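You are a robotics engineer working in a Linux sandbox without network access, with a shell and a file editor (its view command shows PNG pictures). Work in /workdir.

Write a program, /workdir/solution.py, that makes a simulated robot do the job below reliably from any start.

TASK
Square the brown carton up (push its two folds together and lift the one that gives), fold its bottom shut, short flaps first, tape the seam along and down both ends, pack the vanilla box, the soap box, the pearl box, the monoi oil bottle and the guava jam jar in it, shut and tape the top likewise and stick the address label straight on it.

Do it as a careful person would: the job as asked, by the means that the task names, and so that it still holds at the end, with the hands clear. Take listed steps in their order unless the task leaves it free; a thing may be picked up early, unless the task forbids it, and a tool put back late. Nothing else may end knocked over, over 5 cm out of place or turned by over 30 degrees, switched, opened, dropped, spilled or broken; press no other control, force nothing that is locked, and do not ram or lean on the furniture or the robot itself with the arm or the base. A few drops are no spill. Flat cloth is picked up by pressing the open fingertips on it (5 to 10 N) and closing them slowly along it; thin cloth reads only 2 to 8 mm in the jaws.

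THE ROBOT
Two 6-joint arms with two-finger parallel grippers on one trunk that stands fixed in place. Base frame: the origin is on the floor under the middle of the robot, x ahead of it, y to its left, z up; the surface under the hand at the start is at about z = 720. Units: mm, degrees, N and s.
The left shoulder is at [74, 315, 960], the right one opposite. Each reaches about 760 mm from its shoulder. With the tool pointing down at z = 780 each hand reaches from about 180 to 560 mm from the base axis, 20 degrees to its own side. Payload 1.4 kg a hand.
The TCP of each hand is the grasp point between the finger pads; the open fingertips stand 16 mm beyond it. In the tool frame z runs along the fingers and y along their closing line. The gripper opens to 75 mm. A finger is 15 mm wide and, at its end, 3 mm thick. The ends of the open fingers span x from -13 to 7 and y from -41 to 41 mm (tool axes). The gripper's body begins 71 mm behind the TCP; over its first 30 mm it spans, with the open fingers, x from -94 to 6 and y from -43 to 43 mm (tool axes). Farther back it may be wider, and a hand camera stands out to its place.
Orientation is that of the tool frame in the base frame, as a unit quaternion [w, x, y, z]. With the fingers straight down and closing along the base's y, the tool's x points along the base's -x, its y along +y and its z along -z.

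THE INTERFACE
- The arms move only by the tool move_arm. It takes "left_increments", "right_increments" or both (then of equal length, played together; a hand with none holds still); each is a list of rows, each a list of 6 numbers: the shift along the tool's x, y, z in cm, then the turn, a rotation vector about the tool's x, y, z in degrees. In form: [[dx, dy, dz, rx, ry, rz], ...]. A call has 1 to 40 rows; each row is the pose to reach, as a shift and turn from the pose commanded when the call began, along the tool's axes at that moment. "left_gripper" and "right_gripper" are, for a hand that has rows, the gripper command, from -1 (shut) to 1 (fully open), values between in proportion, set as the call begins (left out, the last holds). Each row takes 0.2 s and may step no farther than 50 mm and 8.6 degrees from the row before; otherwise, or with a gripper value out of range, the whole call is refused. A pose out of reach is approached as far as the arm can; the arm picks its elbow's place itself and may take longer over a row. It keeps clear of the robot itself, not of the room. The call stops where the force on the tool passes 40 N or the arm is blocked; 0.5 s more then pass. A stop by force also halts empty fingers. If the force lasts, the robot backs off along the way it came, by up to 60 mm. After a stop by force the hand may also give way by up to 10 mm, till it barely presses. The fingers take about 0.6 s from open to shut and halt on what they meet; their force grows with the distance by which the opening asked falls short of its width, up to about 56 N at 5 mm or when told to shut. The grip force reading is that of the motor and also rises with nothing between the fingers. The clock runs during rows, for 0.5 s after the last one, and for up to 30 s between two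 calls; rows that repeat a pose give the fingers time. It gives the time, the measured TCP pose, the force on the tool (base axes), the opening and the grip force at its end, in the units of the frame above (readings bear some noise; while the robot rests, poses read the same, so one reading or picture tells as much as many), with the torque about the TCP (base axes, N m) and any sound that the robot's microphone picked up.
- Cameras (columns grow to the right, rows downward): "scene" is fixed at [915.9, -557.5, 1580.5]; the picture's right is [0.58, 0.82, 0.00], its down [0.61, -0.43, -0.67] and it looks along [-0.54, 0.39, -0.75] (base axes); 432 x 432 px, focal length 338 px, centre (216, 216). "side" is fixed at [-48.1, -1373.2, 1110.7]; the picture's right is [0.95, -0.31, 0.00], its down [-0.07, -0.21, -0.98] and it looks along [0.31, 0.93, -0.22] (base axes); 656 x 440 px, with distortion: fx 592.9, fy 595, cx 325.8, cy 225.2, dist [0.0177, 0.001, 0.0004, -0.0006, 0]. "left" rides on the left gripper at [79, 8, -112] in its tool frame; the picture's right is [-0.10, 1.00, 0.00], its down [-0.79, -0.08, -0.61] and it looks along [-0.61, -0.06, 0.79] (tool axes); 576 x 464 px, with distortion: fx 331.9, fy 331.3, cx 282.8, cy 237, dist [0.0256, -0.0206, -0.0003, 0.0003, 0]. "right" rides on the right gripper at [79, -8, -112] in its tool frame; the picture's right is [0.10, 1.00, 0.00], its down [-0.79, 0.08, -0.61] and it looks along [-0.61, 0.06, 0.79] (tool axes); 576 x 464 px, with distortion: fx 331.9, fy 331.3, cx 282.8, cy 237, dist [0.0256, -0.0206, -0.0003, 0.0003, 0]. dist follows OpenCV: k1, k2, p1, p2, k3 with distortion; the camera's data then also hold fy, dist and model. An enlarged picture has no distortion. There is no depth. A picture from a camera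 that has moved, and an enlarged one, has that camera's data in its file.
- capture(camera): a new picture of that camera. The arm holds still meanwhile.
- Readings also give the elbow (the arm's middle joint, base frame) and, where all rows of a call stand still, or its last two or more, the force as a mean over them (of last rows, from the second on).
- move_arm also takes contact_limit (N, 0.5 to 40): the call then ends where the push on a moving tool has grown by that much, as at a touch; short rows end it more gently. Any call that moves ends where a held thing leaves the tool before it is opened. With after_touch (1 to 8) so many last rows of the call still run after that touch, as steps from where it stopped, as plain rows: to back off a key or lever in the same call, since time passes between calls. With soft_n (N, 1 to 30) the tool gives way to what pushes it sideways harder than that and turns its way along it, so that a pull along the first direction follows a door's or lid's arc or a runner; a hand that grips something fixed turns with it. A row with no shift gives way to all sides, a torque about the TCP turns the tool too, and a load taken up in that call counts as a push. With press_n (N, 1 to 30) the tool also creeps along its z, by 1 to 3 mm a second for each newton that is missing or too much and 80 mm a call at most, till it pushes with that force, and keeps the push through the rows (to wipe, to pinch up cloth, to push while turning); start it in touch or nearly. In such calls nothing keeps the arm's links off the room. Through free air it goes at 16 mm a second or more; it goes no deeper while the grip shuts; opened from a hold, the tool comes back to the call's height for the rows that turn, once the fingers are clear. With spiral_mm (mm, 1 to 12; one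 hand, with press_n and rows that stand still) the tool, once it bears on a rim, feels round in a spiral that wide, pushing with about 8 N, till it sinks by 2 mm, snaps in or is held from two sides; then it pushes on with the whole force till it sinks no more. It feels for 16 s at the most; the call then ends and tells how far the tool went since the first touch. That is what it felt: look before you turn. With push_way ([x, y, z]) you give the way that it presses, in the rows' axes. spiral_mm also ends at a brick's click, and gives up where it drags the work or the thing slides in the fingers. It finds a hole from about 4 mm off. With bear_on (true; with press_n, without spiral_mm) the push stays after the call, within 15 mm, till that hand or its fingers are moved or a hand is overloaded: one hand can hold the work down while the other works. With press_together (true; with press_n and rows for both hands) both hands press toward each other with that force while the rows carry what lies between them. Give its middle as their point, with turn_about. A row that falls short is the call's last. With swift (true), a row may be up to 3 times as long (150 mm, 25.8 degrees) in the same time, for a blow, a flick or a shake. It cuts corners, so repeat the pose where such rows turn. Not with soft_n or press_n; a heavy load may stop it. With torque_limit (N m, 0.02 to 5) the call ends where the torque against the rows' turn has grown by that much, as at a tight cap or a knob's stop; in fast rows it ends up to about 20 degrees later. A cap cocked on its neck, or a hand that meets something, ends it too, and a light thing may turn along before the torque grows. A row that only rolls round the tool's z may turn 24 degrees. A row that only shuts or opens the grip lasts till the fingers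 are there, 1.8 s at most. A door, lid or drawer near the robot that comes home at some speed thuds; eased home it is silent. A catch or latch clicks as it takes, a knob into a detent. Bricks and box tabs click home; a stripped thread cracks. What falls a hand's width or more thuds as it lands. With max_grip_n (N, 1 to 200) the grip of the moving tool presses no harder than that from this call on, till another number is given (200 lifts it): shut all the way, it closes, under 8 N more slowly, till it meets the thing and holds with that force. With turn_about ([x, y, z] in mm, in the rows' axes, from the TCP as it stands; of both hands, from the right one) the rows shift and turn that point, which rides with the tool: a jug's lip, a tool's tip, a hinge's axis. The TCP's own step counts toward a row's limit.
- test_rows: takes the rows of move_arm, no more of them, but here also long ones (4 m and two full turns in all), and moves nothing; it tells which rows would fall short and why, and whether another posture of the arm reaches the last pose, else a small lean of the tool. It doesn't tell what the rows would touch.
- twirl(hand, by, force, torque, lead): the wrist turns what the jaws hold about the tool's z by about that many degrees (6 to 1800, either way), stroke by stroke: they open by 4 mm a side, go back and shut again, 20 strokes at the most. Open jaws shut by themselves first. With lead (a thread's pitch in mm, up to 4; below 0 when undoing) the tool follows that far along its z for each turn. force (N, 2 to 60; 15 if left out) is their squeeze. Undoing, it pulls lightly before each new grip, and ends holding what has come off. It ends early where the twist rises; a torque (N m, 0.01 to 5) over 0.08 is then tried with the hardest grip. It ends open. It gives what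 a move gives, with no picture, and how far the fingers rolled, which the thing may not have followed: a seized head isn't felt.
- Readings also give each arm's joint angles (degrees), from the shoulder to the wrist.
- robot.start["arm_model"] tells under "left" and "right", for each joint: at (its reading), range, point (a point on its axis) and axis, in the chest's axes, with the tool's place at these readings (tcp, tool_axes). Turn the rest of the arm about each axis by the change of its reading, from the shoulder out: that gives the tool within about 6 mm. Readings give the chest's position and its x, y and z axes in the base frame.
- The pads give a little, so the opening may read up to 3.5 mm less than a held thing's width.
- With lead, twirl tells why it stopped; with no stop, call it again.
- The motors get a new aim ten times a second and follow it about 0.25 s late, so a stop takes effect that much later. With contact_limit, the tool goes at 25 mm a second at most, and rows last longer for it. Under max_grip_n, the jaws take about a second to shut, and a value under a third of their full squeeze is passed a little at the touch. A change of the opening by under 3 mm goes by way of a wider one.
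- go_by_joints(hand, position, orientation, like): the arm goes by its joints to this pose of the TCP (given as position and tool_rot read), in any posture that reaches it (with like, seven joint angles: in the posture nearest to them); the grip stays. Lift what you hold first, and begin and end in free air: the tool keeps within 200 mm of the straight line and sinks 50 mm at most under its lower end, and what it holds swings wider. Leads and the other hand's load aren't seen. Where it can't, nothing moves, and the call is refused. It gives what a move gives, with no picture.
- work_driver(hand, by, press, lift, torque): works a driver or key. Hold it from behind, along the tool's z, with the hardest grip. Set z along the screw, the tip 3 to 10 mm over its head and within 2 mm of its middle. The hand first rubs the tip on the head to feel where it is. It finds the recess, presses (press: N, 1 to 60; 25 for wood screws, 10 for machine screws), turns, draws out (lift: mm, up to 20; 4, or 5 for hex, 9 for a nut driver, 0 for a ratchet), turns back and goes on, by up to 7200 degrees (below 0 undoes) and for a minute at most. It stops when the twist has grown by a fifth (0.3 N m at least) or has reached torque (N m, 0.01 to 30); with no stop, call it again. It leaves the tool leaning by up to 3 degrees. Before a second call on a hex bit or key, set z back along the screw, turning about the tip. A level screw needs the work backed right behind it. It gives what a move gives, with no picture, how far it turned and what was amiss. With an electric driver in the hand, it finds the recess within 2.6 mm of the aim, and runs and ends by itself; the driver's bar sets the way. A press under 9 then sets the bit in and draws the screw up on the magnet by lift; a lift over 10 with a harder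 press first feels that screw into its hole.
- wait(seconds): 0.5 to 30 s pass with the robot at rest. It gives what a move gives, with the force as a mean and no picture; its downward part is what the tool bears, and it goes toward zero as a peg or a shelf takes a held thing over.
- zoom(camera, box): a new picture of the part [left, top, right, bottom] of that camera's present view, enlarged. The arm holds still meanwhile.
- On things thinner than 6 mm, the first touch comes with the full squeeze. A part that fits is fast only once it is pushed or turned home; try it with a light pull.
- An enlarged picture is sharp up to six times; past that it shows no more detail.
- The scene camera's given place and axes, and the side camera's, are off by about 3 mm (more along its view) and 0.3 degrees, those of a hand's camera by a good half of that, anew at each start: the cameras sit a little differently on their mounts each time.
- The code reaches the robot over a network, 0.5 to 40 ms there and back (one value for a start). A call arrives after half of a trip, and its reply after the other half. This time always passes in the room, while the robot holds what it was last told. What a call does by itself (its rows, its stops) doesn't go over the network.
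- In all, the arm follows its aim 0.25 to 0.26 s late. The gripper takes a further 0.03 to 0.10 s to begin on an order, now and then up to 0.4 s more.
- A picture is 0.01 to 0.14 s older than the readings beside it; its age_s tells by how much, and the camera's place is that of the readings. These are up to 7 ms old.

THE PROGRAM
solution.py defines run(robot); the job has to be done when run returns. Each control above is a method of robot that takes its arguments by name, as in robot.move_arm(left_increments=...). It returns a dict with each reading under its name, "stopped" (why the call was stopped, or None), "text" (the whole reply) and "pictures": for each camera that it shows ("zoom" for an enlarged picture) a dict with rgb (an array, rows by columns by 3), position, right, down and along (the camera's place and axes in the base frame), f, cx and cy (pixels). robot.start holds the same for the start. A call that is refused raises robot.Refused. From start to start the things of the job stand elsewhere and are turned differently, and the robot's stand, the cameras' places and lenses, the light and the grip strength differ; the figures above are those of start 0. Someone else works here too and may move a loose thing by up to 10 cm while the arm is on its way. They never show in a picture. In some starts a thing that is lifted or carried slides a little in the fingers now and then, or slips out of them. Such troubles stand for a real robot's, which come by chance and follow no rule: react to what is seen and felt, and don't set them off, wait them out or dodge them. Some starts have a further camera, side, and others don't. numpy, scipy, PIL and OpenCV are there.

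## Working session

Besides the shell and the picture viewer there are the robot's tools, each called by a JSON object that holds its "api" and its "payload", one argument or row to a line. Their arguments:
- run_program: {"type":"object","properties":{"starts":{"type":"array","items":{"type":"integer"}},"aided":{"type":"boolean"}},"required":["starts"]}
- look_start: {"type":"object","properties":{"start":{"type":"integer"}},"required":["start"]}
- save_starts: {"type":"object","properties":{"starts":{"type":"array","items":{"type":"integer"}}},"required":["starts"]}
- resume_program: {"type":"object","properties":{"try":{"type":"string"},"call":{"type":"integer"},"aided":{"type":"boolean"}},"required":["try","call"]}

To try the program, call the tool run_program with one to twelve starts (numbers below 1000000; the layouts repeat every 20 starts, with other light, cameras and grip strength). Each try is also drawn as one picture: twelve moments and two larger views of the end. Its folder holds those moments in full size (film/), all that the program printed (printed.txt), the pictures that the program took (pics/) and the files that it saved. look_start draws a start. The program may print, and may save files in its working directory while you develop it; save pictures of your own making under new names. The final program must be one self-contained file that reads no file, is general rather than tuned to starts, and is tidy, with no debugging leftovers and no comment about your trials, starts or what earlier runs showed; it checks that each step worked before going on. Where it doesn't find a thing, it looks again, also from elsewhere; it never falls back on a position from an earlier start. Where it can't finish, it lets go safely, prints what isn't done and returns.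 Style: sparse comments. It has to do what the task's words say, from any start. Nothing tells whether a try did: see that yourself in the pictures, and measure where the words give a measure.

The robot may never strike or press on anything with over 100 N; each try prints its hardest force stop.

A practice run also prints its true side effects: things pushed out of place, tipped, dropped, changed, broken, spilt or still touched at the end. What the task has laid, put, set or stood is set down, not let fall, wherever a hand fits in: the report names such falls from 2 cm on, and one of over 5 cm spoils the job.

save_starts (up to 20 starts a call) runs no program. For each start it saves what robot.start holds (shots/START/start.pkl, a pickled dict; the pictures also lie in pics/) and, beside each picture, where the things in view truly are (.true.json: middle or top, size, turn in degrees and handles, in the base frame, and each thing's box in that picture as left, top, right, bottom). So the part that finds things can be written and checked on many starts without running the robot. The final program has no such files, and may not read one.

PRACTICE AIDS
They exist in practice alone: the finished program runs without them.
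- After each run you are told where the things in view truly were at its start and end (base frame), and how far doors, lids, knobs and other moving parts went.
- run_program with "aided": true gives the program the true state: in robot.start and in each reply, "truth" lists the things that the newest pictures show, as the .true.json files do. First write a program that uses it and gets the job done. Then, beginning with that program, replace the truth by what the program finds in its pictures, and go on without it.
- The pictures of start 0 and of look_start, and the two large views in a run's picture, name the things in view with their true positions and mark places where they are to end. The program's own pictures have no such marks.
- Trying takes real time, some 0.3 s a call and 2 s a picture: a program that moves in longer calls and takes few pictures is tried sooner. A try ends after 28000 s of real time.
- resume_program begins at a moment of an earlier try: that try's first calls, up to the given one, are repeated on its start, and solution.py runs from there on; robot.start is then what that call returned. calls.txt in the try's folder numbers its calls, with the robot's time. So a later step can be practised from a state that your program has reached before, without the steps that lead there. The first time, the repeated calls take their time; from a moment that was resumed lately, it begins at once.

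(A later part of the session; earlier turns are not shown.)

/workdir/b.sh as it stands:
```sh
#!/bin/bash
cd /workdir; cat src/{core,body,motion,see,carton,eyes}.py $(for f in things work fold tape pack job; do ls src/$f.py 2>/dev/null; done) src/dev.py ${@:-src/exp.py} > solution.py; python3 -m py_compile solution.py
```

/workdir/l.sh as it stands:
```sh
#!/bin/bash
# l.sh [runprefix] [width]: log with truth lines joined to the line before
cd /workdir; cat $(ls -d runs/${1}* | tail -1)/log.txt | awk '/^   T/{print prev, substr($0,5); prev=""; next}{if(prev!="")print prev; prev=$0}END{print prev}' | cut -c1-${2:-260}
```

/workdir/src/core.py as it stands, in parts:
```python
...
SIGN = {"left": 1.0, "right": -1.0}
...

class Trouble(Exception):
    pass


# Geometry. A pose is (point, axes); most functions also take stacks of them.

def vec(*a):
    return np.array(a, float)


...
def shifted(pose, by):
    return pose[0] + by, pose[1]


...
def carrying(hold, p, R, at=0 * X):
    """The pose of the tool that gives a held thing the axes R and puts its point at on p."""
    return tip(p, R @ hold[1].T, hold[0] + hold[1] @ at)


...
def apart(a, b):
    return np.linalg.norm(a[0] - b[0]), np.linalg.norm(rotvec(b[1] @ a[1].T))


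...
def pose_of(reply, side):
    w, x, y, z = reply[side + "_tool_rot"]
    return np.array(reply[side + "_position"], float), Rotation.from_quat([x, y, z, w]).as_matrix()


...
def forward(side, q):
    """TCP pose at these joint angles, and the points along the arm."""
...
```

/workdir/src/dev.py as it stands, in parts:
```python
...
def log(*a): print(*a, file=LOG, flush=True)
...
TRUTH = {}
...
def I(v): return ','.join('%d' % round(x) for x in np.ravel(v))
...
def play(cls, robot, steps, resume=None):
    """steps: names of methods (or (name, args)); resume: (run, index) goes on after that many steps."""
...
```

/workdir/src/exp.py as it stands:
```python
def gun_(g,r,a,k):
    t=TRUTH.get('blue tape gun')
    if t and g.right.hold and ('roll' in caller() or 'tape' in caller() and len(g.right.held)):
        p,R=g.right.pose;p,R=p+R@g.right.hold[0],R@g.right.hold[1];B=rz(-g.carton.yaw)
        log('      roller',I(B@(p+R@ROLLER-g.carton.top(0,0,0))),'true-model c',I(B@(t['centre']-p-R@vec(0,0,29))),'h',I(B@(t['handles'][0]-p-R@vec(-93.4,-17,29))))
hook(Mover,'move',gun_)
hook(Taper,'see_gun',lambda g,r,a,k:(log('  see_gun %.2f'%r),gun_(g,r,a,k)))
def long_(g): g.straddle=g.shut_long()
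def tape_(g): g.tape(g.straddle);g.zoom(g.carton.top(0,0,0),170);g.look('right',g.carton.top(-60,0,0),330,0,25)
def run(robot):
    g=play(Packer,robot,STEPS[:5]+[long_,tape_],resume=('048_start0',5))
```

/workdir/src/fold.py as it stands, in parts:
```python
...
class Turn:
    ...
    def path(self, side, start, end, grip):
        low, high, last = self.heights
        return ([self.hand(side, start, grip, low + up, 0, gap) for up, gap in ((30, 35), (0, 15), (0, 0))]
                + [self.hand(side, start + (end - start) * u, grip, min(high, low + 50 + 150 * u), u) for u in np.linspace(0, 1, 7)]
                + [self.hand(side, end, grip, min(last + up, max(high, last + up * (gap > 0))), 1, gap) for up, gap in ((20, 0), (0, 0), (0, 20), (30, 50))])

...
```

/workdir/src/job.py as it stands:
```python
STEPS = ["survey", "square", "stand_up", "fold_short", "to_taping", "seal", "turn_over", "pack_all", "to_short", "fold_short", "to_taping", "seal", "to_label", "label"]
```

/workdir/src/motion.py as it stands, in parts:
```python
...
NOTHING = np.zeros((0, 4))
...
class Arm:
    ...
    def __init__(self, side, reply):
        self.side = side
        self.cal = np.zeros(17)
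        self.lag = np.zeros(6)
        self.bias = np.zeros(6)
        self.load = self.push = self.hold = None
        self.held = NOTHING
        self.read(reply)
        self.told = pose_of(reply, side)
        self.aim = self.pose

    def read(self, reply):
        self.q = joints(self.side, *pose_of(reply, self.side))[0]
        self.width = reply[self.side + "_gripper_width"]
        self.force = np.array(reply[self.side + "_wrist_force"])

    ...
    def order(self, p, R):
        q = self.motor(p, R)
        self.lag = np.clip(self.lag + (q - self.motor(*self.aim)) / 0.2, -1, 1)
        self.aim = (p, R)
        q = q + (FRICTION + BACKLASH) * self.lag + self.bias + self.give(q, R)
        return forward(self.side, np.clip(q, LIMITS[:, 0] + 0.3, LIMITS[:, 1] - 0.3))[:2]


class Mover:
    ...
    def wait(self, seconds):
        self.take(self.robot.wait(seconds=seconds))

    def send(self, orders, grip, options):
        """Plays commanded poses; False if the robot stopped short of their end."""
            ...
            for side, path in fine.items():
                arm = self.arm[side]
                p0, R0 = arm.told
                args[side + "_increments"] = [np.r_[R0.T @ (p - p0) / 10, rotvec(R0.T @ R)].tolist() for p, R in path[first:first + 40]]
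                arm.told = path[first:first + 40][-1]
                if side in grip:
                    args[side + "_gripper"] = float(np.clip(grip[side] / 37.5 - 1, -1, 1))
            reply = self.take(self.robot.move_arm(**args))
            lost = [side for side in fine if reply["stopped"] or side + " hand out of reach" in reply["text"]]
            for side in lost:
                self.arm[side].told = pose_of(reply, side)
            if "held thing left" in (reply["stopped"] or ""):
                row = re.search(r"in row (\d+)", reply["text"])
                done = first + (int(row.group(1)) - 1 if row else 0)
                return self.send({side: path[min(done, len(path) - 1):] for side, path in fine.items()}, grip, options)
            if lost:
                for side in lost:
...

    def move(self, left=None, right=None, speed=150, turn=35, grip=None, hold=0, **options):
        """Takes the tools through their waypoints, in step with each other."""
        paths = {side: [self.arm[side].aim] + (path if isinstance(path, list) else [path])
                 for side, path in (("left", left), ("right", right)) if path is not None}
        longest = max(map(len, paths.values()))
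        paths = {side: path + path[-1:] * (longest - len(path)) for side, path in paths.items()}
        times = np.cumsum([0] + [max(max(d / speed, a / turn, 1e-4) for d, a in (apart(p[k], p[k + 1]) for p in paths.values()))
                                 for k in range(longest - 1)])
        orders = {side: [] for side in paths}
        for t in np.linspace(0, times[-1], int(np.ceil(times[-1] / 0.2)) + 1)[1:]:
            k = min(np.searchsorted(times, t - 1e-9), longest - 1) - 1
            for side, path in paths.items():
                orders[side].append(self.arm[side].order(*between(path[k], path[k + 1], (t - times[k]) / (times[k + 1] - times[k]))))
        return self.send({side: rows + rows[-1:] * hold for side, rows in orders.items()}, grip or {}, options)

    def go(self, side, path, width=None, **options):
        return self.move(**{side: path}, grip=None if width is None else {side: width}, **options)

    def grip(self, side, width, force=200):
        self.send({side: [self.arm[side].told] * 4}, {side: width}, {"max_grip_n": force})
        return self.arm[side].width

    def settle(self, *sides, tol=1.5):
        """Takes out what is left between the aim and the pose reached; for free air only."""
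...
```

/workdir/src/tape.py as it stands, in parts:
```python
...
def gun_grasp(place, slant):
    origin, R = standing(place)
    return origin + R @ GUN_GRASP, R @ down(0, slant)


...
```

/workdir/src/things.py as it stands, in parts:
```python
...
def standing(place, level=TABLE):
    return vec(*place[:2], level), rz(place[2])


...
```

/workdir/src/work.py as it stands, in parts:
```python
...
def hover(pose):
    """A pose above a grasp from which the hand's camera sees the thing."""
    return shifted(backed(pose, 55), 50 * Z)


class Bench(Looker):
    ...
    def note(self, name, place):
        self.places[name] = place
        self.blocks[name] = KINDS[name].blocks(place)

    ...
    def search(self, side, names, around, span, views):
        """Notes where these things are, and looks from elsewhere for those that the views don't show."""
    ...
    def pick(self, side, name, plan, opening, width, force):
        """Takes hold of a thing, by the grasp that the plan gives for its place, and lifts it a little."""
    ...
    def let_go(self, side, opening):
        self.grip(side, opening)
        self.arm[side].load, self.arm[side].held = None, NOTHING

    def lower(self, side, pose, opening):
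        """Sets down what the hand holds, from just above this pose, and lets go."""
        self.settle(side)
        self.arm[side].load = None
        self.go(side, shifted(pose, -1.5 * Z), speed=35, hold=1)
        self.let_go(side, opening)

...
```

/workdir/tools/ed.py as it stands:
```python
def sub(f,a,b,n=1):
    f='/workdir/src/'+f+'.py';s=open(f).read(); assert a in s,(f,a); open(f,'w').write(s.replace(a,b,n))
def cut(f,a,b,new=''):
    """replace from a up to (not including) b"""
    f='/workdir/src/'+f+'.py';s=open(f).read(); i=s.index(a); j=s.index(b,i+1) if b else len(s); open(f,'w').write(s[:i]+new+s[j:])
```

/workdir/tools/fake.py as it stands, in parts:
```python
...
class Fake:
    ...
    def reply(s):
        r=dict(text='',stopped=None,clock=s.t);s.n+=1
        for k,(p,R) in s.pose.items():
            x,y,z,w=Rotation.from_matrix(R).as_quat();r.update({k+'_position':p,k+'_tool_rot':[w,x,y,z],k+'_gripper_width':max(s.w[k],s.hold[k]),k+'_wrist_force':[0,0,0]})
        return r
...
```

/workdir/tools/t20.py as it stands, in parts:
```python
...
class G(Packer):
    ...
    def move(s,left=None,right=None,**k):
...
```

{"api": "resume_program", "payload": {
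  "try": "048_start0",
  "call": 130,
  "aided": true
}}

```text
start 0: the program ran to its end; ended at 394 s after 79 calls; force stops 0; side effects: none; picture: runs/050_start0/film.png
truly, at the start (base frame, mm): brown carton middle [405.0, 35.0, 722.0], turned -90.0 degrees; vanilla box middle [488.0, -574.0, 733.0], turned 179.0 degrees; brown carton inside top [355.0, 35.0, 808.0], turned -90.0 degrees; soap box middle [349.0, 301.0, 734.0], turned -39.0 degrees; pearl box middle [313.0, 402.0, 737.0], turned 36.0 degrees; monoi oil bottle middle [242.0, 315.0, 759.0], turned 64.0 degrees; guava jam jar middle [444.0, 419.0, 753.0], turned -56.0 degrees; address label middle [565.0, 295.0, 795.0], turned -90.0 degrees; brown carton back bottom flap middle [306.0, -135.0, 732.0], turned to 0.0 degrees (shut 90.0, open 0.0); brown carton front bottom flap middle [306.0, 35.0, 722.0], turned to 0.0 degrees (shut 90.0, open 0.0); brown carton right bottom flap middle [310.0, -170.0, 725.0], turned to -0.0 degrees (shut 90.0, open 0.0); brown carton left bottom flap middle [310.0, 70.0, 729.0], turned to 0.0 degrees (shut 90.0, open 0.0); brown carton back wall middle [405.0, -135.0, 732.0], turned to 178.0 degrees (shut 90.0, open 0.0); brown carton right wall middle [405.0, -170.0, 725.0], turned to 2.0 degrees (shut 90.0, open 0.0); brown carton left wall middle [405.0, 70.0, 729.0], turned to 2.0 degrees (shut 90.0, open 0.0); brown carton back top flap middle [504.0, -135.0, 732.0], turned to 0.0 degrees (shut 90.0, open 0.0)
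truly, at the end (base frame, mm): brown carton middle [430.0, -3.0, 861.0], turned -175.0 degrees; vanilla box middle [488.0, -574.0, 733.0], turned 179.0 degrees; brown carton inside top [437.0, -90.0, 911.0], turned -175.0 degrees; soap box middle [349.0, 301.0, 734.0], turned -39.0 degrees; pearl box middle [313.0, 402.0, 737.0], turned 36.0 degrees; monoi oil bottle middle [242.0, 315.0, 759.0], turned 64.0 degrees; guava jam jar middle [444.0, 419.0, 753.0], turned -56.0 degrees; address label middle [565.0, 295.0, 795.0], turned -90.0 degrees; brown carton front bottom flap middle [433.0, -38.0, 943.0], turned to 53.4 degrees (shut 90.0, open 0.0); brown carton right bottom flap middle [356.0, -98.0, 912.0], turned to 91.0 degrees (shut 90.0, open 0.0); brown carton back bottom flap middle [435.0, -142.0, 943.0], turned to 53.4 degrees (shut 90.0, open 0.0); brown carton left bottom flap middle [512.0, -82.0, 912.0], turned to 91.2 degrees (shut 90.0, open 0.0); brown carton right wall middle [313.0, -100.0, 861.0], turned to 87.7 degrees (shut 90.0, open 0.0); brown carton back wall middle [438.0, -177.0, 861.0], turned to 92.3 degrees (shut 90.0, open 0.0); brown carton left wall middle [556.0, -80.0, 861.0], turned to 87.7 degrees (shut 90.0, open 0.0); brown carton right top flap middle [313.0, -100.0, 767.0], turned to 0.0 degrees (shut 90.0, open 0.0)
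truly, parts that move: brown carton back bottom flap turns from 90 (shut) to 0 (open) degrees: 0 at the start, 0 to 90.3 on the way, 53.4 at the end; brown carton front bottom flap turns from 90 (shut) to 0 (open) degrees: 0 at the start, 0 to 90.3 on the way, 53.4 at the end; brown carton right bottom flap turns from 90 (shut) to 0 (open) degrees: -0 at the start, -0 to 91.1 on the way, 91 at the end; brown carton left bottom flap turns from 90 (shut) to 0 (open) degrees: 0 at the start, 0 to 91.3 on the way, 91.2 at the end; brown carton back wall turns from 90 (shut) to 0 (open) degrees: 178 at the start, 92.2 to 178 on the way, 92.3 at the end; brown carton right wall turns from 90 (shut) to 0 (open) degrees: 2 at the start, 2 to 87.8 on the way, 87.7 at the end; brown carton left wall turns from 90 (shut) to 0 (open) degrees: 2 at the start, 2 to 87.8 on the way, 87.7 at the end; brown carton back top flap turns from 90 (shut) to 0 (open) degrees: 0 at the start, 0 to 2.6 on the way, 0.6 at the end
```

```bash
cd /workdir; ./l.sh 050 170 | grep -v 'choose' | sed -n '/m156/,$p' | grep -v fold_long | head -50
```

```text
m156 t299 long_/shut_long l e2,-1,0 F2,-2,2 w0 r e0,0,4 F-4,1,-3 w0 brow=430,-3,861,-175,90 bbf=52 fbf=53 ftf=1
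m157 t301 long_/shut_long/travel r e0,-1,0 F2,-2,0 w50 
m158 t304 _/shut_long/approach/arrive/travel l e-1,0,1 F-1,5,-3 w74 
  fit_carton share 0.90 doubt 0.3
  fit_carton share 0.90 doubt 0.3
  SAW v47 legs [429.7 -90.9   4.6] w93 52,89,53,90 0,3,-4,0 off 2 
m161 t309 long_/shut_long l e-1,0,-3 F0,-1,1 w74 
m162 t309 long_/shut_long/settle l e0,1,2 F0,3,-1 w74 
m163 t310 long_/shut_long/settle l e-1,-3,1 F0,1,0 w74 
m164 t312 long_/shut_long l e-1,-2,3 F1,-2,1 w74 
m165 t313 long_/shut_long l e-4,1,-4 F0,0,5 w74 bbf=68 fbf=67
m166 t314 long_/shut_long l e-7,5,-13 F0,0,10 w65 bbf=90 fbf=88
m167 t315 long_/shut_long l e-6,-1,-5 F-1,0,16 w58 fbf=90
  fit_carton share 0.71 doubt 0.3
  fit_carton share 0.71 doubt 0.3
  SAW v49 legs [427.8 -90.6   5. ] w93 91,100,87,93 0,-1,-5,0 off 2 
== ck06 call 169 t315 cpu 8 21:31:43
== 6 <function tape_ at 0x7f873fa9d080>
m170 t319 tape_/tape/pick/arrive/travel r e-2,0,0 F1,-1,1 w50 
  find tape gun [ 426.6 -373.5   11.5] 0.55 v[50]
m172 t321 tape_/tape/pick r e0,0,1 F-1,-1,2 w50 
m173 t322 tape_/tape/pick r e-5,1,-1 F-2,-1,0 w50 
m174 t322 tape_/tape/pick/settle r e4,-2,2 F-1,0,2 w50 
m175 t323 tape_/tape/pick/settle r e-1,2,-1 F0,-1,-1 w50 
m177 t327 tape_/tape/pick r e12,-2,8 F1,0,-5 w21 blue=435,-372,778,12,12
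  ! 329.3 ['stopped in row 6 (right hand): the held thing left the tool; the commanded pose is now the measured one']
m179 t330 tape_/tape r e21,-2,21 F-2,1,-1 w0 blue=407,-423,749,19,0 bbf=72 fbf=79
      roller 141,-318,32 true-model c -44,-43,-186 h -40,-54,-178
m180 t335 tape_/tape/travel r e-3,4,30 F-1,0,0 w0 btf=0
      roller 145,15,81 true-model c -158,-336,-396 h -178,-371,-464
m181 t336 tape_/tape/settle r e-1,0,-6 F1,0,1 w0 
      roller 125,1,37 true-model c -156,-329,-356 h -184,-368,-432
m182 t337 tape_/tape/settle r e1,0,2 F-5,0,-3 w0 
      roller 132,-1,48 true-model c -159,-329,-366 h -185,-369,-440
  see_gun -0.00
      roller 131,12,49 true-model c -158,-334,-367 h -184,-369,-441
m185 t340 tape_/tape/roll r e-1,1,-3 F6,0,1 w0 
      roller 133,0,-47 true-model c -182,-330,-273 h -221,-370,-355
m186 t342 tape_/tape/roll r e-23,4,-14 F4,0,2 w0 
      roller 73,10,-28 true-model c -137,-336,-291 h -183,-374,-377
m187 t344 tape_/tape/roll r e4,1,1 F1,0,0 w0 
      roller 122,-1,22 true-model c -138,-330,-338 h -159,-370,-407
m188 t345 tape_/tape/roll r e-6,-10,-49 F0,0,0 w0 
      roller 73,-31,-46 true-model c -120,-314,-273 h -157,-365,-354
m189 t347 tape_/tape/roll r e-18,-12,-60 F2,0,0 w0 
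      roller -32,-32,-57 true-model c -36,-313,-261 h -86,-365,-348
m190 t350 tape_/tape l e4,-13,51 F0,-3,1 w57 bbf=53 fbf=53
      roller -33,-32,-57 true-model c -36,-313,-261 h -86,-365,-348
m191 t353 tape_/tape/home/travel l e-8,-28,-72 F-1,-2,-2 w57 
      roller -33,-32,-57 true-model c -36,-314,-261 h -86,-365,-348
```

```bash
cd /workdir; ./l.sh 050 170 | sed -n '/== 6/,/m180/p' | grep choose; ./l.sh 048 170 | grep -A14 'find tape gun' | cut -c1-150| head -24; ls runs/050_start0/film; sed -n 170,180p runs/050_start0/calls.txt; python3 tools/m.py 050 'film/*' 4 450 '0:12'
```

```text
  choose tape_/tape/plan_roller ['40', '0', '0'] 21
  choose tape_/tape/plan_roller ['40', '0', '0'] 21
  find tape gun [ 426.4 -371.9   11.4] 0.55 v[72]
m228 t440 seal/tape/pick r e-2,-5,-1 F-2,0,2 w49 
m229 t441 seal/tape/pick/settle r e1,0,0 F-1,0,0 w49 
m230 t442 seal/tape/pick r e-1,2,-2 F0,-1,1 w49 
m231 t443 seal/tape/pick/settle r e1,0,0 F0,0,-3 w49 
m233 t446 seal/tape/pick r e3,-1,2 F0,1,-5 w21 blue=424,-371,791,11,0
m234 t448 seal/tape r e1,2,4 F0,0,-6 w21 blue=420,-369,913,11,1
  choose seal/tape/plan_roller ['35', '5', '0'] -57
m235 t453 seal/tape/travel r e-2,3,-5 F-1,0,-4 w21 blue=562,-27,1111,-6,89 fbf=38
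m236 t454 seal/tape/settle r e-1,-1,-3 F-4,-1,-5 w21 blue=562,-30,1113,-6,89
m237 t455 seal/tape/settle r e0,0,1 F-1,0,-5 w21 blue=563,-28,1117,-4,90
m241 t459 seal/tape/roll r e6,-2,-7 F6,0,-2 w21 blue=596,-34,1020,-6,90 brow=460,58,861,178,90
      roller 141,-2,-51
m242 t460 seal/tape/roll r e-5,5,-9 F7,0,-3 w21 blue=568,-26,1051,-2,91 brow=433,61,861,179,90 rbf=98
      roller 115,8,-21
00_249s.png
01_263s.png
02_263s.png
03_296s.png
04_312s.png
05_329s.png
06_329s.png
07_348s.png
08_367s.png
09_387s.png
10_387s.png
11_394s.png
170 319.3 s move_arm
171 319.3 s capture
172 321.1 s move_arm
173 322.2 s move_arm
174 322.9 s move_arm
175 323.6 s move_arm
176 325.1 s move_arm
177 327.3 s move_arm
178 329.3 s move_arm
179 330.0 s move_arm
180 335.4 s move_arm
/workdir/runs/050_start0 12 (843, 1800, 3)
```

View /workdir/view/a.png

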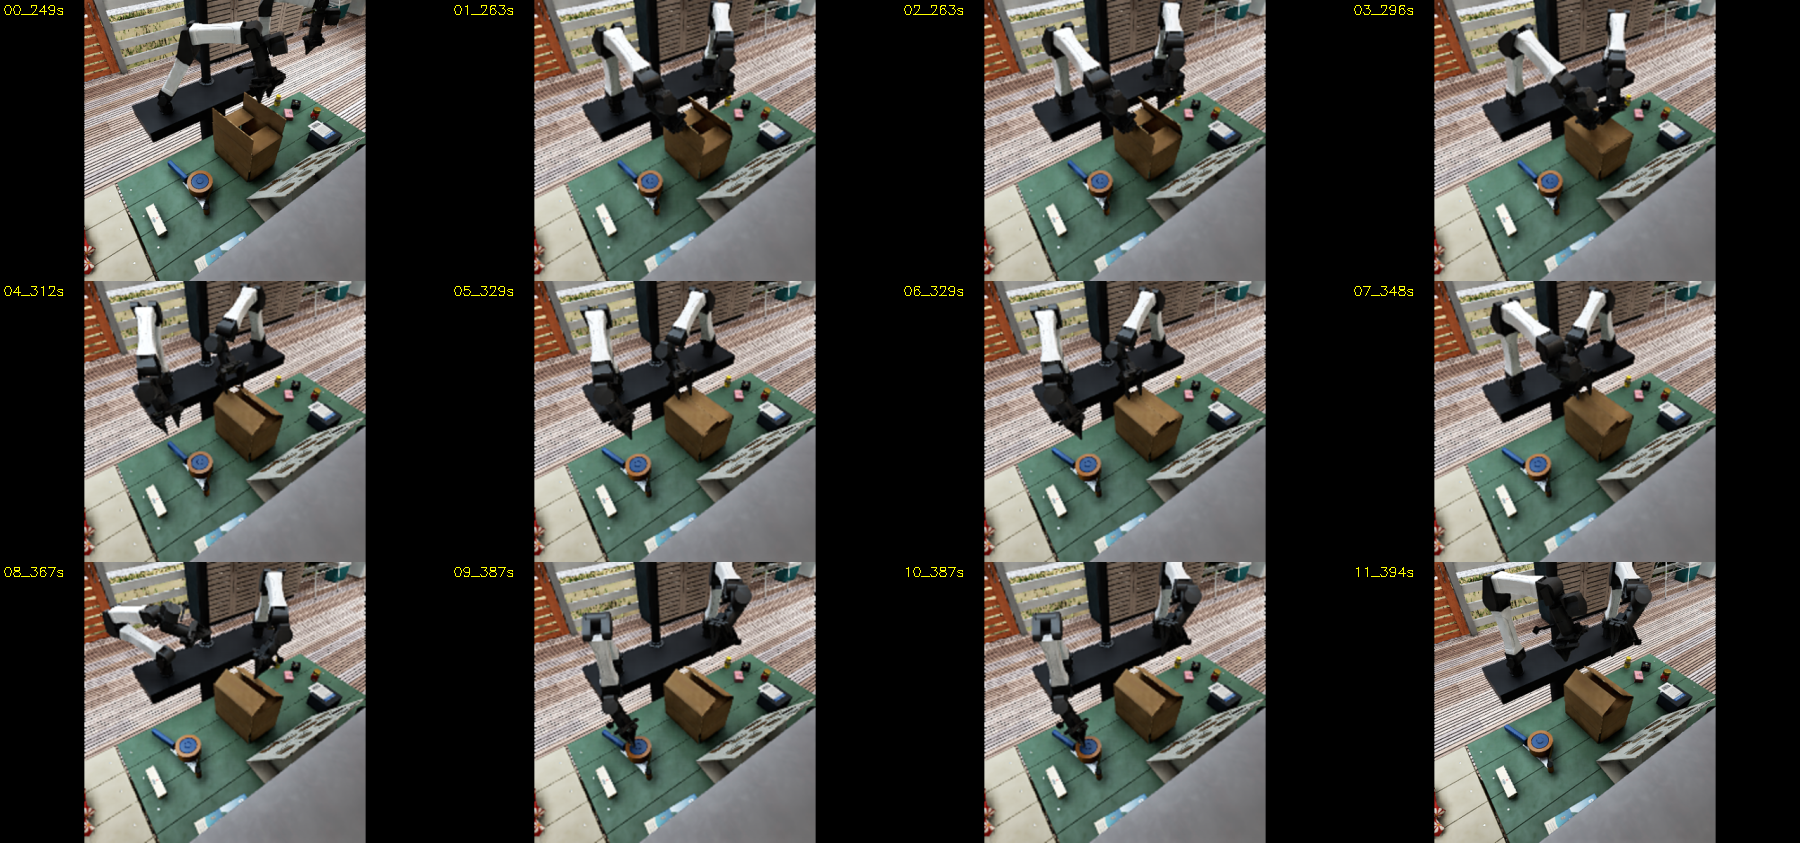

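```bash
cd /workdir
cat > /tmp/e.py <<'E'
exec(open('tools/ed.py').read())
cut('motion','''            lost = [side for side in fine if reply["stopped"]''','''    def move(self''','''            lost = [side for side in SIGN if reply["stopped"] or side + " hand out of reach" in reply["text"]]
            for side in lost:
                self.arm[side].told = pose_of(reply, side)
            pushing = {side: [self.arm[side].order(*self.arm[side].aim)] for side in lost if side not in fine and self.arm[side].push}
            if pushing:
                self.send(pushing, {}, {})
            if "held thing left" in (reply["stopped"] or ""):
                if any(len(self.arm[side].held) and self.arm[side].width < self.arm[side].gripped - 6 for side in fine):
                    self.lose_track(lost)
                    raise Slipped
                row = re.search(r"in row (\\d+)", reply["text"])
                done = first + (int(row.group(1)) - 1 if row else 0)
                return self.send({side: path[min(done, len(path) - 1):] for side, path in fine.items()}, grip, options)
            if lost:
                self.lose_track(lost)
                return False
        return True

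    def lose_track(self, sides):
        for arm in (self.arm[side] for side in sides):
            if apart(arm.told, forward(arm.side, arm.q)[:2])[0] < 1:
                arm.aim, arm.bias = arm.pose, np.zeros(6)

''')
sub('core','''class Trouble(Exception):
    pass
''','''class Trouble(Exception):
    pass


class Slipped(Trouble):
    pass
''')
sub('motion','''        self.held = NOTHING
''','''        self.held, self.gripped = NOTHING, 0.0
''')
sub('motion','''        return self.arm[side].width

    def settle''','''        self.arm[side].gripped = self.arm[side].width
        return self.arm[side].width

    def settle''')
E
python3 /tmp/e.py; cat > /tmp/x.py <<'E'
def test(g):
    global GUN_GRASP
    for a in g.arm.values(): a.gripped=0
    g.wait(1.3)
    for slant,x,z in ((40,-48,24),(40,-48,28),(40,-48,21),(35,-48,24),(40,-43,22),(30,-45,22),(40,-48,24)):
        GUN_GRASP=vec(x,-17,z);log('TRY',slant,x,z)
        try:
            g.pick('right','tape gun',lambda:(lambda place:gun_grasp(place,slant)),50,22,200)
            g.go('right',shifted(g.right.aim,25*Z),speed=100);g.go('right',shifted(g.right.aim,-10*Z),speed=100)
            r=g.robot.wait(seconds=1);log('   ff',r['right_finger_force'],r['right_gripper_width'],TRUTH['blue tape gun'])
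            p,R=g.right.pose;p,R=p+R@g.right.hold[0],R@g.right.hold[1];t=TRUTH['blue tape gun']
            log('   true-model c',I(t['centre']-p-R@vec(0,0,29)),'h',I(t['handles'][0]-p-R@vec(-93.4,-17,29)))
            pose=carrying(g.right.hold,*standing(vec(424,-371,10)))
            g.go('right',shifted(pose,20*Z));g.lower('right',pose,50);g.note('tape gun',vec(424,-371,10));g.go('right',[shifted(pose,45*Z),hover(pose)])
        except Slipped:
            log('SLIPPED');g.let_go('right',50);g.note('tape gun',g.places['tape gun'])
def run(robot):
    g=play(Packer,robot,STEPS[:6]+[test],resume=('050_start0',6))
E
./b.sh /tmp/x.py
```

```text
(no output)
```

{"api": "resume_program", "payload": {
  "try": "050_start0",
  "call": 169,
  "aided": true
}}

```text
start 0: the program ran to its end; ended at 444 s after 115 calls; force stops 0; side effects: gift carton back bottom is still touched; gift carton front bottom is still touched; picture: runs/051_start0/film.png
truly, at the start (base frame, mm): brown carton middle [405.0, 35.0, 722.0], turned -90.0 degrees; vanilla box middle [488.0, -574.0, 733.0], turned 179.0 degrees; brown carton inside top [355.0, 35.0, 808.0], turned -90.0 degrees; soap box middle [349.0, 301.0, 734.0], turned -39.0 degrees; pearl box middle [313.0, 402.0, 737.0], turned 36.0 degrees; monoi oil bottle middle [242.0, 315.0, 759.0], turned 64.0 degrees; guava jam jar middle [444.0, 419.0, 753.0], turned -56.0 degrees; address label middle [565.0, 295.0, 795.0], turned -90.0 degrees; brown carton back bottom flap middle [306.0, -135.0, 732.0], turned to 0.0 degrees (shut 90.0, open 0.0); brown carton front bottom flap middle [306.0, 35.0, 722.0], turned to 0.0 degrees (shut 90.0, open 0.0); brown carton right bottom flap middle [310.0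, -170.0, 725.0], turned to -0.0 degrees (shut 90.0, open 0.0); brown carton left bottom flap middle [310.0, 70.0, 729.0], turned to 0.0 degrees (shut 90.0, open 0.0); brown carton back wall middle [405.0, -135.0, 732.0], turned to 178.0 degrees (shut 90.0, open 0.0); brown carton right wall middle [405.0, -170.0, 725.0], turned to 2.0 degrees (shut 90.0, open 0.0); brown carton left wall middle [405.0, 70.0, 729.0], turned to 2.0 degrees (shut 90.0, open 0.0); brown carton back top flap middle [504.0, -135.0, 732.0], turned to 0.0 degrees (shut 90.0, open 0.0)
truly, at the end (base frame, mm): brown carton middle [430.0, -3.0, 861.0], turned -175.0 degrees; vanilla box middle [488.0, -574.0, 733.0], turned 179.0 degrees; brown carton inside top [438.0, -90.0, 911.0], turned -175.0 degrees; soap box middle [349.0, 301.0, 734.0], turned -39.0 degrees; pearl box middle [313.0, 402.0, 737.0], turned 36.0 degrees; monoi oil bottle middle [242.0, 315.0, 759.0], turned 64.0 degrees; guava jam jar middle [444.0, 419.0, 753.0], turned -56.0 degrees; address label middle [565.0, 295.0, 795.0], turned -90.0 degrees; brown carton right bottom flap middle [356.0, -98.0, 912.0], turned to 91.0 degrees (shut 90.0, open 0.0); brown carton right wall middle [313.0, -100.0, 861.0], turned to 87.7 degrees (shut 90.0, open 0.0); brown carton back bottom flap middle [435.0, -134.0, 917.0], turned to 90.3 degrees (shut 90.0, open 0.0); brown carton front bottom flap middle [434.0, -46.0, 917.0], turned to 90.3 degrees (shut 90.0, open 0.0); blue tape gun middle [422.0, -372.0, 749.0], turned 9.0 degrees; brown carton back wall middle [438.0, -177.0, 861.0], turned to 92.3 degrees (shut 90.0, open 0.0); brown carton right top flap middle [313.0, -100.0, 766.0], turned to 0.0 degrees (shut 90.0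, open 0.0); brown carton left bottom flap middle [513.0, -82.0, 912.0], turned to 91.2 degrees (shut 90.0, open 0.0)
truly, parts that move: brown carton back bottom flap turns from 90 (shut) to 0 (open) degrees: 0 at the start, 0 to 90.3 on the way, 90.3 at the end; brown carton front bottom flap turns from 90 (shut) to 0 (open) degrees: 0 at the start, 0 to 90.3 on the way, 90.3 at the end; brown carton right bottom flap turns from 90 (shut) to 0 (open) degrees: -0 at the start, -0 to 91.1 on the way, 91 at the end; brown carton left bottom flap turns from 90 (shut) to 0 (open) degrees: 0 at the start, 0 to 91.3 on the way, 91.2 at the end; brown carton back wall turns from 90 (shut) to 0 (open) degrees: 178 at the start, 92.2 to 178 on the way, 92.3 at the end; brown carton right wall turns from 90 (shut) to 0 (open) degrees: 2 at the start, 2 to 87.8 on the way, 87.7 at the end; brown carton left wall turns from 90 (shut) to 0 (open) degrees: 2 at the start, 2 to 87.8 on the way, 87.8 at the end; brown carton back top flap turns from 90 (shut) to 0 (open) degrees: 0 at the start, 0 to 2.6 on the way, 2.6 at the end
```

```bash
cd /workdir; ./l.sh 051 150 | grep -v 'settle\|choose\|lower\|travel' | head -90
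```

```text
== 6 <function test at 0x7feabadcce00>
TRY 40 -48 24
  find tape gun [ 426.9 -373.6   11.2] 0.56 v[50]
m173 t320 test/pick r e-1,0,0 F-2,0,2 w50 
m174 t321 test/pick r e-4,1,-1 F0,1,2 w50 
m178 t325 test/pick r e4,0,2 F-2,1,-5 w21 blue=429,-372,792,11,0
m179 t326 test r e2,1,1 F0,0,-8 w21 blue=427,-372,815,11,0
m180 t327 test r e2,-1,2 F1,0,-3 w21 blue=427,-372,807,10,0
   ff 55.9 21.7 {'name': 'blue tape gun', 'centre': [426.0, -371.0, 806.0], 'size': [307.0, 125.0, 58.0], 'yaw': 10.0, 'tilt': 0, 'foot_top_z': [776.0
   true-model c -3,3,-1 h -4,4,0
m182 t329 test r e-1,1,0 F0,-1,-3 w21 blue=420,-367,768,10,1
m186 t335 test r e3,-2,-1 F2,-1,-2 w50 
TRY 40 -48 28
  find tape gun [ 419.4 -369.9   10.8] 0.57 v[51]
m189 t338 test/pick r e1,0,0 F0,0,1 w50 
m190 t339 test/pick r e-2,2,-1 F0,-1,2 w50 
m194 t343 test/pick r e2,-1,0 F0,0,-6 w22 blue=422,-368,789,10,0
m195 t344 test r e2,0,-1 F0,0,-5 w22 blue=421,-368,813,10,0
m196 t345 test r e3,-1,0 F0,0,-2 w22 blue=421,-368,803,10,0
   ff 56.0 22.1 {'name': 'blue tape gun', 'centre': [421.0, -368.0, 803.0], 'size': [307.0, 125.0, 58.0], 'yaw': 10.0, 'tilt': 0, 'foot_top_z': [773.0
   true-model c -2,4,-2 h -2,5,0
m198 t347 test r e0,1,-2 F0,-1,-2 w22 blue=422,-368,766,9,1
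m203 t354 test r e3,-2,1 F2,0,-1 w49 
TRY 40 -48 21
  find tape gun [ 425.  -370.9   10.4] 0.54 v[52]
m206 t356 test/pick r e-1,1,1 F-1,1,1 w49 
m207 t357 test/pick r e-1,1,0 F-2,-1,2 w49 
m210 t361 test/pick r e2,-1,0 F0,0,-6 w22 blue=424,-370,789,10,0
m211 t362 test r e2,-1,0 F1,0,-6 w22 blue=424,-370,814,10,0
m212 t363 test r e3,-2,2 F1,1,-2 w22 blue=423,-370,806,10,0
   ff 56.4 22.0 {'name': 'blue tape gun', 'centre': [423.0, -370.0, 806.0], 'size': [307.0, 125.0, 58.0], 'yaw': 10.0, 'tilt': 0, 'foot_top_z': [776.0
   true-model c -4,2,-1 h -5,1,0
m214 t365 test r e-1,-1,0 F1,1,-3 w22 blue=420,-369,768,10,1
m217 t370 test r e2,1,-1 F1,0,-1 w50 
TRY 35 -48 24
  find tape gun [ 419.8 -373.    11.5] 0.54 v[53]
m220 t373 test/pick r e-1,1,-1 F-2,1,2 w50 
m221 t374 test/pick r e-3,1,-1 F-2,0,2 w50 
m225 t378 test/pick r e-1,-2,1 F0,1,-6 w21 blue=423,-370,792,11,1
m226 t379 test r e1,-1,1 F0,0,-6 w21 blue=424,-371,817,12,1
m227 t380 test r e0,-2,2 F0,0,-2 w21 blue=422,-370,808,11,1
   ff 56.1 21.9 {'name': 'blue tape gun', 'centre': [422.0, -370.0, 807.0], 'size': [307.0, 125.0, 58.0], 'yaw': 11.0, 'tilt': 1, 'foot_top_z': [776.0
   true-model c -2,6,-3 h -2,5,-2
m229 t382 test r e-1,-1,1 F0,-1,-3 w21 blue=421,-368,768,9,1
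m233 t387 test r e1,0,-1 F2,0,-1 w49 
TRY 40 -43 22
  find tape gun [ 422.6 -368.9   10.7] 0.55 v[54]
m236 t390 test/pick r e-1,0,-1 F-2,1,1 w49 
m237 t391 test/pick r e-2,1,-1 F0,0,1 w49 
m241 t395 test/pick r e0,1,-1 F2,-2,-6 w22 blue=425,-365,790,11,1
m242 t396 test r e-1,0,-1 F-1,1,-6 w22 blue=425,-365,815,11,0
m243 t397 test r e1,0,2 F-1,-1,-2 w22 blue=426,-365,807,11,1
   ff 55.8 22.0 {'name': 'blue tape gun', 'centre': [425.0, -365.0, 807.0], 'size': [307.0, 125.0, 58.0], 'yaw': 11.0, 'tilt': 1, 'foot_top_z': [776.0
   true-model c -3,6,-2 h -4,6,-1
m245 t399 test r e-4,2,-1 F-1,0,-2 w22 blue=418,-363,767,10,1
m250 t406 test r e1,0,1 F2,-1,0 w49 
TRY 30 -45 22
  find tape gun [ 419.1 -371.    10. ] 0.54 v[55]
m253 t409 test/pick r e-6,2,-4 F-2,0,2 w49 
m256 t411 test/pick r e0,1,2 F0,0,2 w49 
m259 t415 test/pick r e0,-2,-1 F0,1,-6 w21 blue=417,-370,787,9,0
m260 t416 test r e-1,-2,0 F0,1,-6 w21 blue=417,-371,813,9,0
m261 t417 test r e0,-3,1 F-2,1,-4 w21 blue=417,-372,803,9,0
   ff 55.8 21.9 {'name': 'blue tape gun', 'centre': [417.0, -372.0, 803.0], 'size': [307.0, 125.0, 58.0], 'yaw': 9.0, 'tilt': 0, 'foot_top_z': [773.0,
   true-model c -2,1,-2 h -3,2,-2
m263 t419 test r e-3,-1,0 F-2,0,-3 w21 blue=419,-372,767,9,1
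m268 t426 test r e-3,3,-5 F1,0,-2 w49 
TRY 40 -48 24
  find tape gun [ 420.9 -371.4   11.2] 0.56 v[56]
m271 t429 test/pick r e-1,-1,-1 F-3,0,2 w49 
m272 t430 test/pick r e-5,3,-2 F-1,0,1 w49 
m276 t435 test/pick r e0,-3,-3 F0,1,-6 w22 blue=423,-372,788,10,0
m277 t436 test r e1,-4,-1 F1,1,-5 w22 blue=423,-373,815,10,0
m278 t436 test r e-1,-5,-1 F1,1,-2 w22 blue=422,-373,805,10,0
   ff 55.7 22.0 {'name': 'blue tape gun', 'centre': [422.0, -373.0, 805.0], 'size': [307.0, 125.0, 58.0], 'yaw': 10.0, 'tilt': 0, 'foot_top_z': [775.0
   true-model c 1,2,1 h 1,3,2
m280 t439 test r e-2,-3,-2 F0,1,-2 w22 blue=424,-373,768,9,1
m284 t444 test r e-1,2,-1 F1,-1,-1 w49 
== ck07 call 284 t444 cpu 4 21:43:43
```

```bash
cd /workdir
cat > /tmp/e.py <<'E'
exec(open('tools/ed.py').read())
cut('motion','''            if "held thing left" in (reply["stopped"] or ""):''','''                row = re.search''','''            if any(len(self.arm[side].held) and self.arm[side].width < self.arm[side].gripped - 6 for side in fine):
                self.lose_track(lost)
                raise Slipped("a thing has slipped out of the hand")
            if "held thing left" in (reply["stopped"] or ""):
''')
E
python3 /tmp/e.py; sed -i 's/^def tape_(g): /def tape_(g):\n    for a in g.arm.values(): a.gripped=0\n    g.wait(1.3);/; s/resume=(.048_start0.,5)/resume=("050_start0",6)/' src/exp.py; ./b.sh; tail -6 src/exp.py
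```

```text
def long_(g): g.straddle=g.shut_long()
def tape_(g):
    for a in g.arm.values(): a.gripped=0
    g.wait(1.3);g.tape(g.straddle);g.zoom(g.carton.top(0,0,0),170);g.look('right',g.carton.top(-60,0,0),330,0,25)
def run(robot):
    g=play(Packer,robot,STEPS[:5]+[long_,tape_],resume=("050_start0",6))
```

{"api": "resume_program", "payload": {
  "try": "050_start0",
  "call": 169,
  "aided": true
}}

```text
start 0: the program ran to its end; ended at 394 s after 39 calls; force stops 0; side effects: none; picture: runs/052_start0/film.png
truly, at the start (base frame, mm): brown carton middle [405.0, 35.0, 722.0], turned -90.0 degrees; vanilla box middle [488.0, -574.0, 733.0], turned 179.0 degrees; brown carton inside top [355.0, 35.0, 808.0], turned -90.0 degrees; soap box middle [349.0, 301.0, 734.0], turned -39.0 degrees; pearl box middle [313.0, 402.0, 737.0], turned 36.0 degrees; monoi oil bottle middle [242.0, 315.0, 759.0], turned 64.0 degrees; guava jam jar middle [444.0, 419.0, 753.0], turned -56.0 degrees; address label middle [565.0, 295.0, 795.0], turned -90.0 degrees; brown carton back bottom flap middle [306.0, -135.0, 732.0], turned to 0.0 degrees (shut 90.0, open 0.0); brown carton front bottom flap middle [306.0, 35.0, 722.0], turned to 0.0 degrees (shut 90.0, open 0.0); brown carton right bottom flap middle [310.0, -170.0, 725.0], turned to -0.0 degrees (shut 90.0, open 0.0); brown carton left bottom flap middle [310.0, 70.0, 729.0], turned to 0.0 degrees (shut 90.0, open 0.0); brown carton back wall middle [405.0, -135.0, 732.0], turned to 178.0 degrees (shut 90.0, open 0.0); brown carton right wall middle [405.0, -170.0, 725.0], turned to 2.0 degrees (shut 90.0, open 0.0); brown carton left wall middle [405.0, 70.0, 729.0], turned to 2.0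 degrees (shut 90.0, open 0.0); brown carton back top flap middle [504.0, -135.0, 732.0], turned to 0.0 degrees (shut 90.0, open 0.0)
truly, at the end (base frame, mm): brown carton middle [425.0, 0.0, 861.0], turned -175.0 degrees; vanilla box middle [488.0, -574.0, 733.0], turned 179.0 degrees; brown carton inside top [433.0, -86.0, 911.0], turned -175.0 degrees; soap box middle [349.0, 301.0, 734.0], turned -39.0 degrees; pearl box middle [313.0, 402.0, 737.0], turned 36.0 degrees; monoi oil bottle middle [242.0, 315.0, 759.0], turned 64.0 degrees; guava jam jar middle [444.0, 419.0, 753.0], turned -56.0 degrees; address label middle [565.0, 295.0, 795.0], turned -90.0 degrees; brown carton right bottom flap middle [352.0, -95.0, 912.0], turned to 91.0 degrees (shut 90.0, open 0.0); brown carton right wall middle [309.0, -98.0, 861.0], turned to 87.8 degrees (shut 90.0, open 0.0); brown carton back bottom flap middle [431.0, -130.0, 917.0], turned to 90.2 degrees (shut 90.0, open 0.0); brown carton front bottom flap middle [429.0, -43.0, 917.0], turned to 90.3 degrees (shut 90.0, open 0.0); brown carton back wall middle [435.0, -173.0, 861.0], turned to 92.2 degrees (shut 90.0, open 0.0); brown carton left bottom flap middle [508.0, -77.0, 913.0], turned to 90.8 degrees (shut 90.0, open 0.0); brown carton right top flap middle [309.0, -98.0, 767.0], turned to 0.0 degrees (shut 90.0, open 0.0); brown carton back top flap middle [435.0, -173.0, 763.0], turned to 0.8 degrees (shut 90.0, open 0.0)
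truly, parts that move: brown carton back bottom flap turns from 90 (shut) to 0 (open) degrees: 0 at the start, 0 to 90.3 on the way, 90.2 at the end; brown carton front bottom flap turns from 90 (shut) to 0 (open) degrees: 0 at the start, 0 to 90.3 on the way, 90.3 at the end; brown carton right bottom flap turns from 90 (shut) to 0 (open) degrees: -0 at the start, -0 to 91 on the way, 91 at the end; brown carton left bottom flap turns from 90 (shut) to 0 (open) degrees: 0 at the start, 0 to 91.2 on the way, 90.8 at the end; brown carton back wall turns from 90 (shut) to 0 (open) degrees: 178 at the start, 92.2 to 178 on the way, 92.2 at the end; brown carton right wall turns from 90 (shut) to 0 (open) degrees: 2 at the start, 2 to 87.8 on the way, 87.8 at the end; brown carton left wall turns from 90 (shut) to 0 (open) degrees: 2 at the start, 2 to 87.8 on the way, 87.8 at the end; brown carton back top flap turns from 90 (shut) to 0 (open) degrees: 0 at the start, 0 to 0.8 on the way, 0.8 at the end
```

```bash
cd /workdir; ./l.sh 052 150 | grep -v 'pick' | head -90
```

```text
== 6 <function tape_ at 0x7f1a40e991c0>
  choose tape_/tape/plan_roller ['40', '0', '0'] 21
  find tape gun [ 427.2 -373.4   11.4] 0.57 v[50]
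m179 t327 tape_/tape r e0,3,-1 F2,-1,-5 w22 blue=428,-369,912,11,0
      roller 127,-315,-5 true-model c -4,4,0 h -4,5,1
  choose tape_/tape/plan_roller ['40', '0', '0'] 19
m180 t332 tape_/tape/travel r e-1,0,5 F0,0,-4 w22 blue=537,-81,1122,5,90
      roller 132,1,51 true-model c 2,0,4 h 2,0,5
m181 t333 tape_/tape/settle r e-1,0,-5 F-1,0,-3 w22 blue=535,-81,1110,5,90
      roller 125,1,39 true-model c 1,0,4 h 2,0,5
m182 t334 tape_/tape/settle r e3,0,-4 F-3,0,-7 w22 blue=540,-82,1113,4,90
      roller 132,-1,40 true-model c 2,-1,5 h 2,0,6
  see_gun 0.51
      roller 130,2,45 true-model c 4,-2,2 h 4,0,2
m185 t338 tape_/tape/roll r e7,1,-4 F4,0,-2 w22 blue=573,-77,1020,1,89
      roller 146,1,-48 true-model c 4,0,-1 h 4,2,0
m186 t340 tape_/tape/roll r e0,0,-7 F7,0,-3 w22 blue=549,-82,1051,2,89 brow=421,-4,869,-175,90
      roller 126,1,-17 true-model c 5,-2,0 h 5,0,0
m187 t342 tape_/tape/roll r e3,0,-4 F4,0,-2 w22 blue=518,-84,1081,2,89 brow=430,-4,861,-175,90
      roller 117,-1,15 true-model c 4,-1,0 h 4,1,0
  ! 343.6 ['heard: rip']
m188 t343 tape_/tape/roll r e3,-1,-3 F2,-1,8 w22 blue=517,-85,1077,2,89
      roller 116,-4,8 true-model c 3,0,4 h 3,1,3
  ! 345.7 ['heard: rip, rip']
m189 t345 tape_/tape/roll r e-1,-1,-3 F2,-1,7 w22 blue=448,-91,1078,3,90
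      roller 40,-1,8 true-model c 4,-1,4 h 3,0,3
m190 t348 tape_/tape l e0,-2,2 F0,0,0 w58 
      roller 40,0,8 true-model c 4,-1,3 h 3,0,3
m191 t351 tape_/tape/home/travel l e-1,0,2 F-1,-2,-2 w58 
      roller 40,0,8 true-model c 4,-1,3 h 3,0,3
  ! 355.4 ['heard: rip, rip, rip']
m192 t355 tape_/tape/roll r e-6,0,-2 F0,0,6 w22 blue=272,-104,1076,5,90 brow=423,-4,868,-175,90
      roller -128,3,7 true-model c 4,-1,3 h 2,0,2
  choose tape_/tape/plan_pin/plan_beside ['-90', '38'] 34
m193 t359 tape_/tape/travel l e0,2,3 F-4,2,-2 w0 
      roller -128,3,7 true-model c 4,-1,4 h 1,0,2
m194 t360 tape_/tape l e0,-1,-1 F4,-3,2 w0 blue=250,-122,1020,-15,84 brow=431,-4,861,-175,90
      roller -186,-26,-47 true-model c 2,-3,-1 h 3,0,-1
m195 t361 tape_/tape l e-4,-1,-5 F4,-2,10 w0 
      roller -190,-27,-49 true-model c 3,-3,-1 h 3,-1,0
m196 t364 tape_/tape/roll r e2,-1,1 F0,0,-2 w22 blue=217,-112,1043,3,90
      roller -142,-2,-8 true-model c 3,-2,1 h 2,-1,1
  ! 368.6 ['heard: snap']
m197 t368 tape_/tape/roll r e32,0,33 F-2,1,-4 w22 blue=309,-105,1065,2,89
      roller -55,-7,10 true-model c 2,0,2 h 2,1,1
  ! 372.2 ['heard: rip']
m198 t372 tape_/tape/roll r e3,0,-2 F0,0,-6 w22 blue=230,-110,1104,3,89
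      roller -169,-1,39 true-model c 3,-1,0 h 3,0,0
m199 t373 tape_/tape l e-1,-1,7 F-4,3,-3 w0 brow=425,0,861,-175,90
      roller -168,-1,39 true-model c 2,-1,0 h 3,0,0
  ! 380.6 ['heard: snap']
m200 t380 tape_/tape/put/arrive/travel r e0,0,0 F-1,1,-5 w22 blue=429,-368,845,11,6
      roller 121,-316,-69 true-model c 3,5,-4 h 3,5,5
m201 t381 tape_/tape/put r e0,-1,-1 F-1,0,-2 w22 blue=429,-368,764,11,6
      roller 121,-317,-149 true-model c 2,6,-4 h 2,6,6
m202 t383 tape_/tape/put/lower r e6,-4,4 F0,-1,1 w22 blue=435,-370,751,12,2
      roller 126,-320,-162 true-model c 3,7,-1 h 3,7,4
  ! 385.2 ["right hand out of reach, approached as far as the arm can: row 1 (row 1: the arm can't take that pose from this posture; short by 0.0 mm a
m204 t386 tape_/tape/put r e-10,7,-8 F2,0,-2 w49 
m206 t390 tape_/look/arrive/home/travel l e-2,1,-1 F2,1,2 w0 
m207 t393 tape_/look/arrive/travel r e-12,6,-10 F-2,-2,-3 w74 
== ck07 call 208 t393 cpu 4 21:47:48
```

```bash
cd /workdir; python3 tools/m.py 052 'pics/*.png' 3 600 '-4:'
```

```text
/workdir/runs/052_start0 4 (1083, 1800, 3)
```

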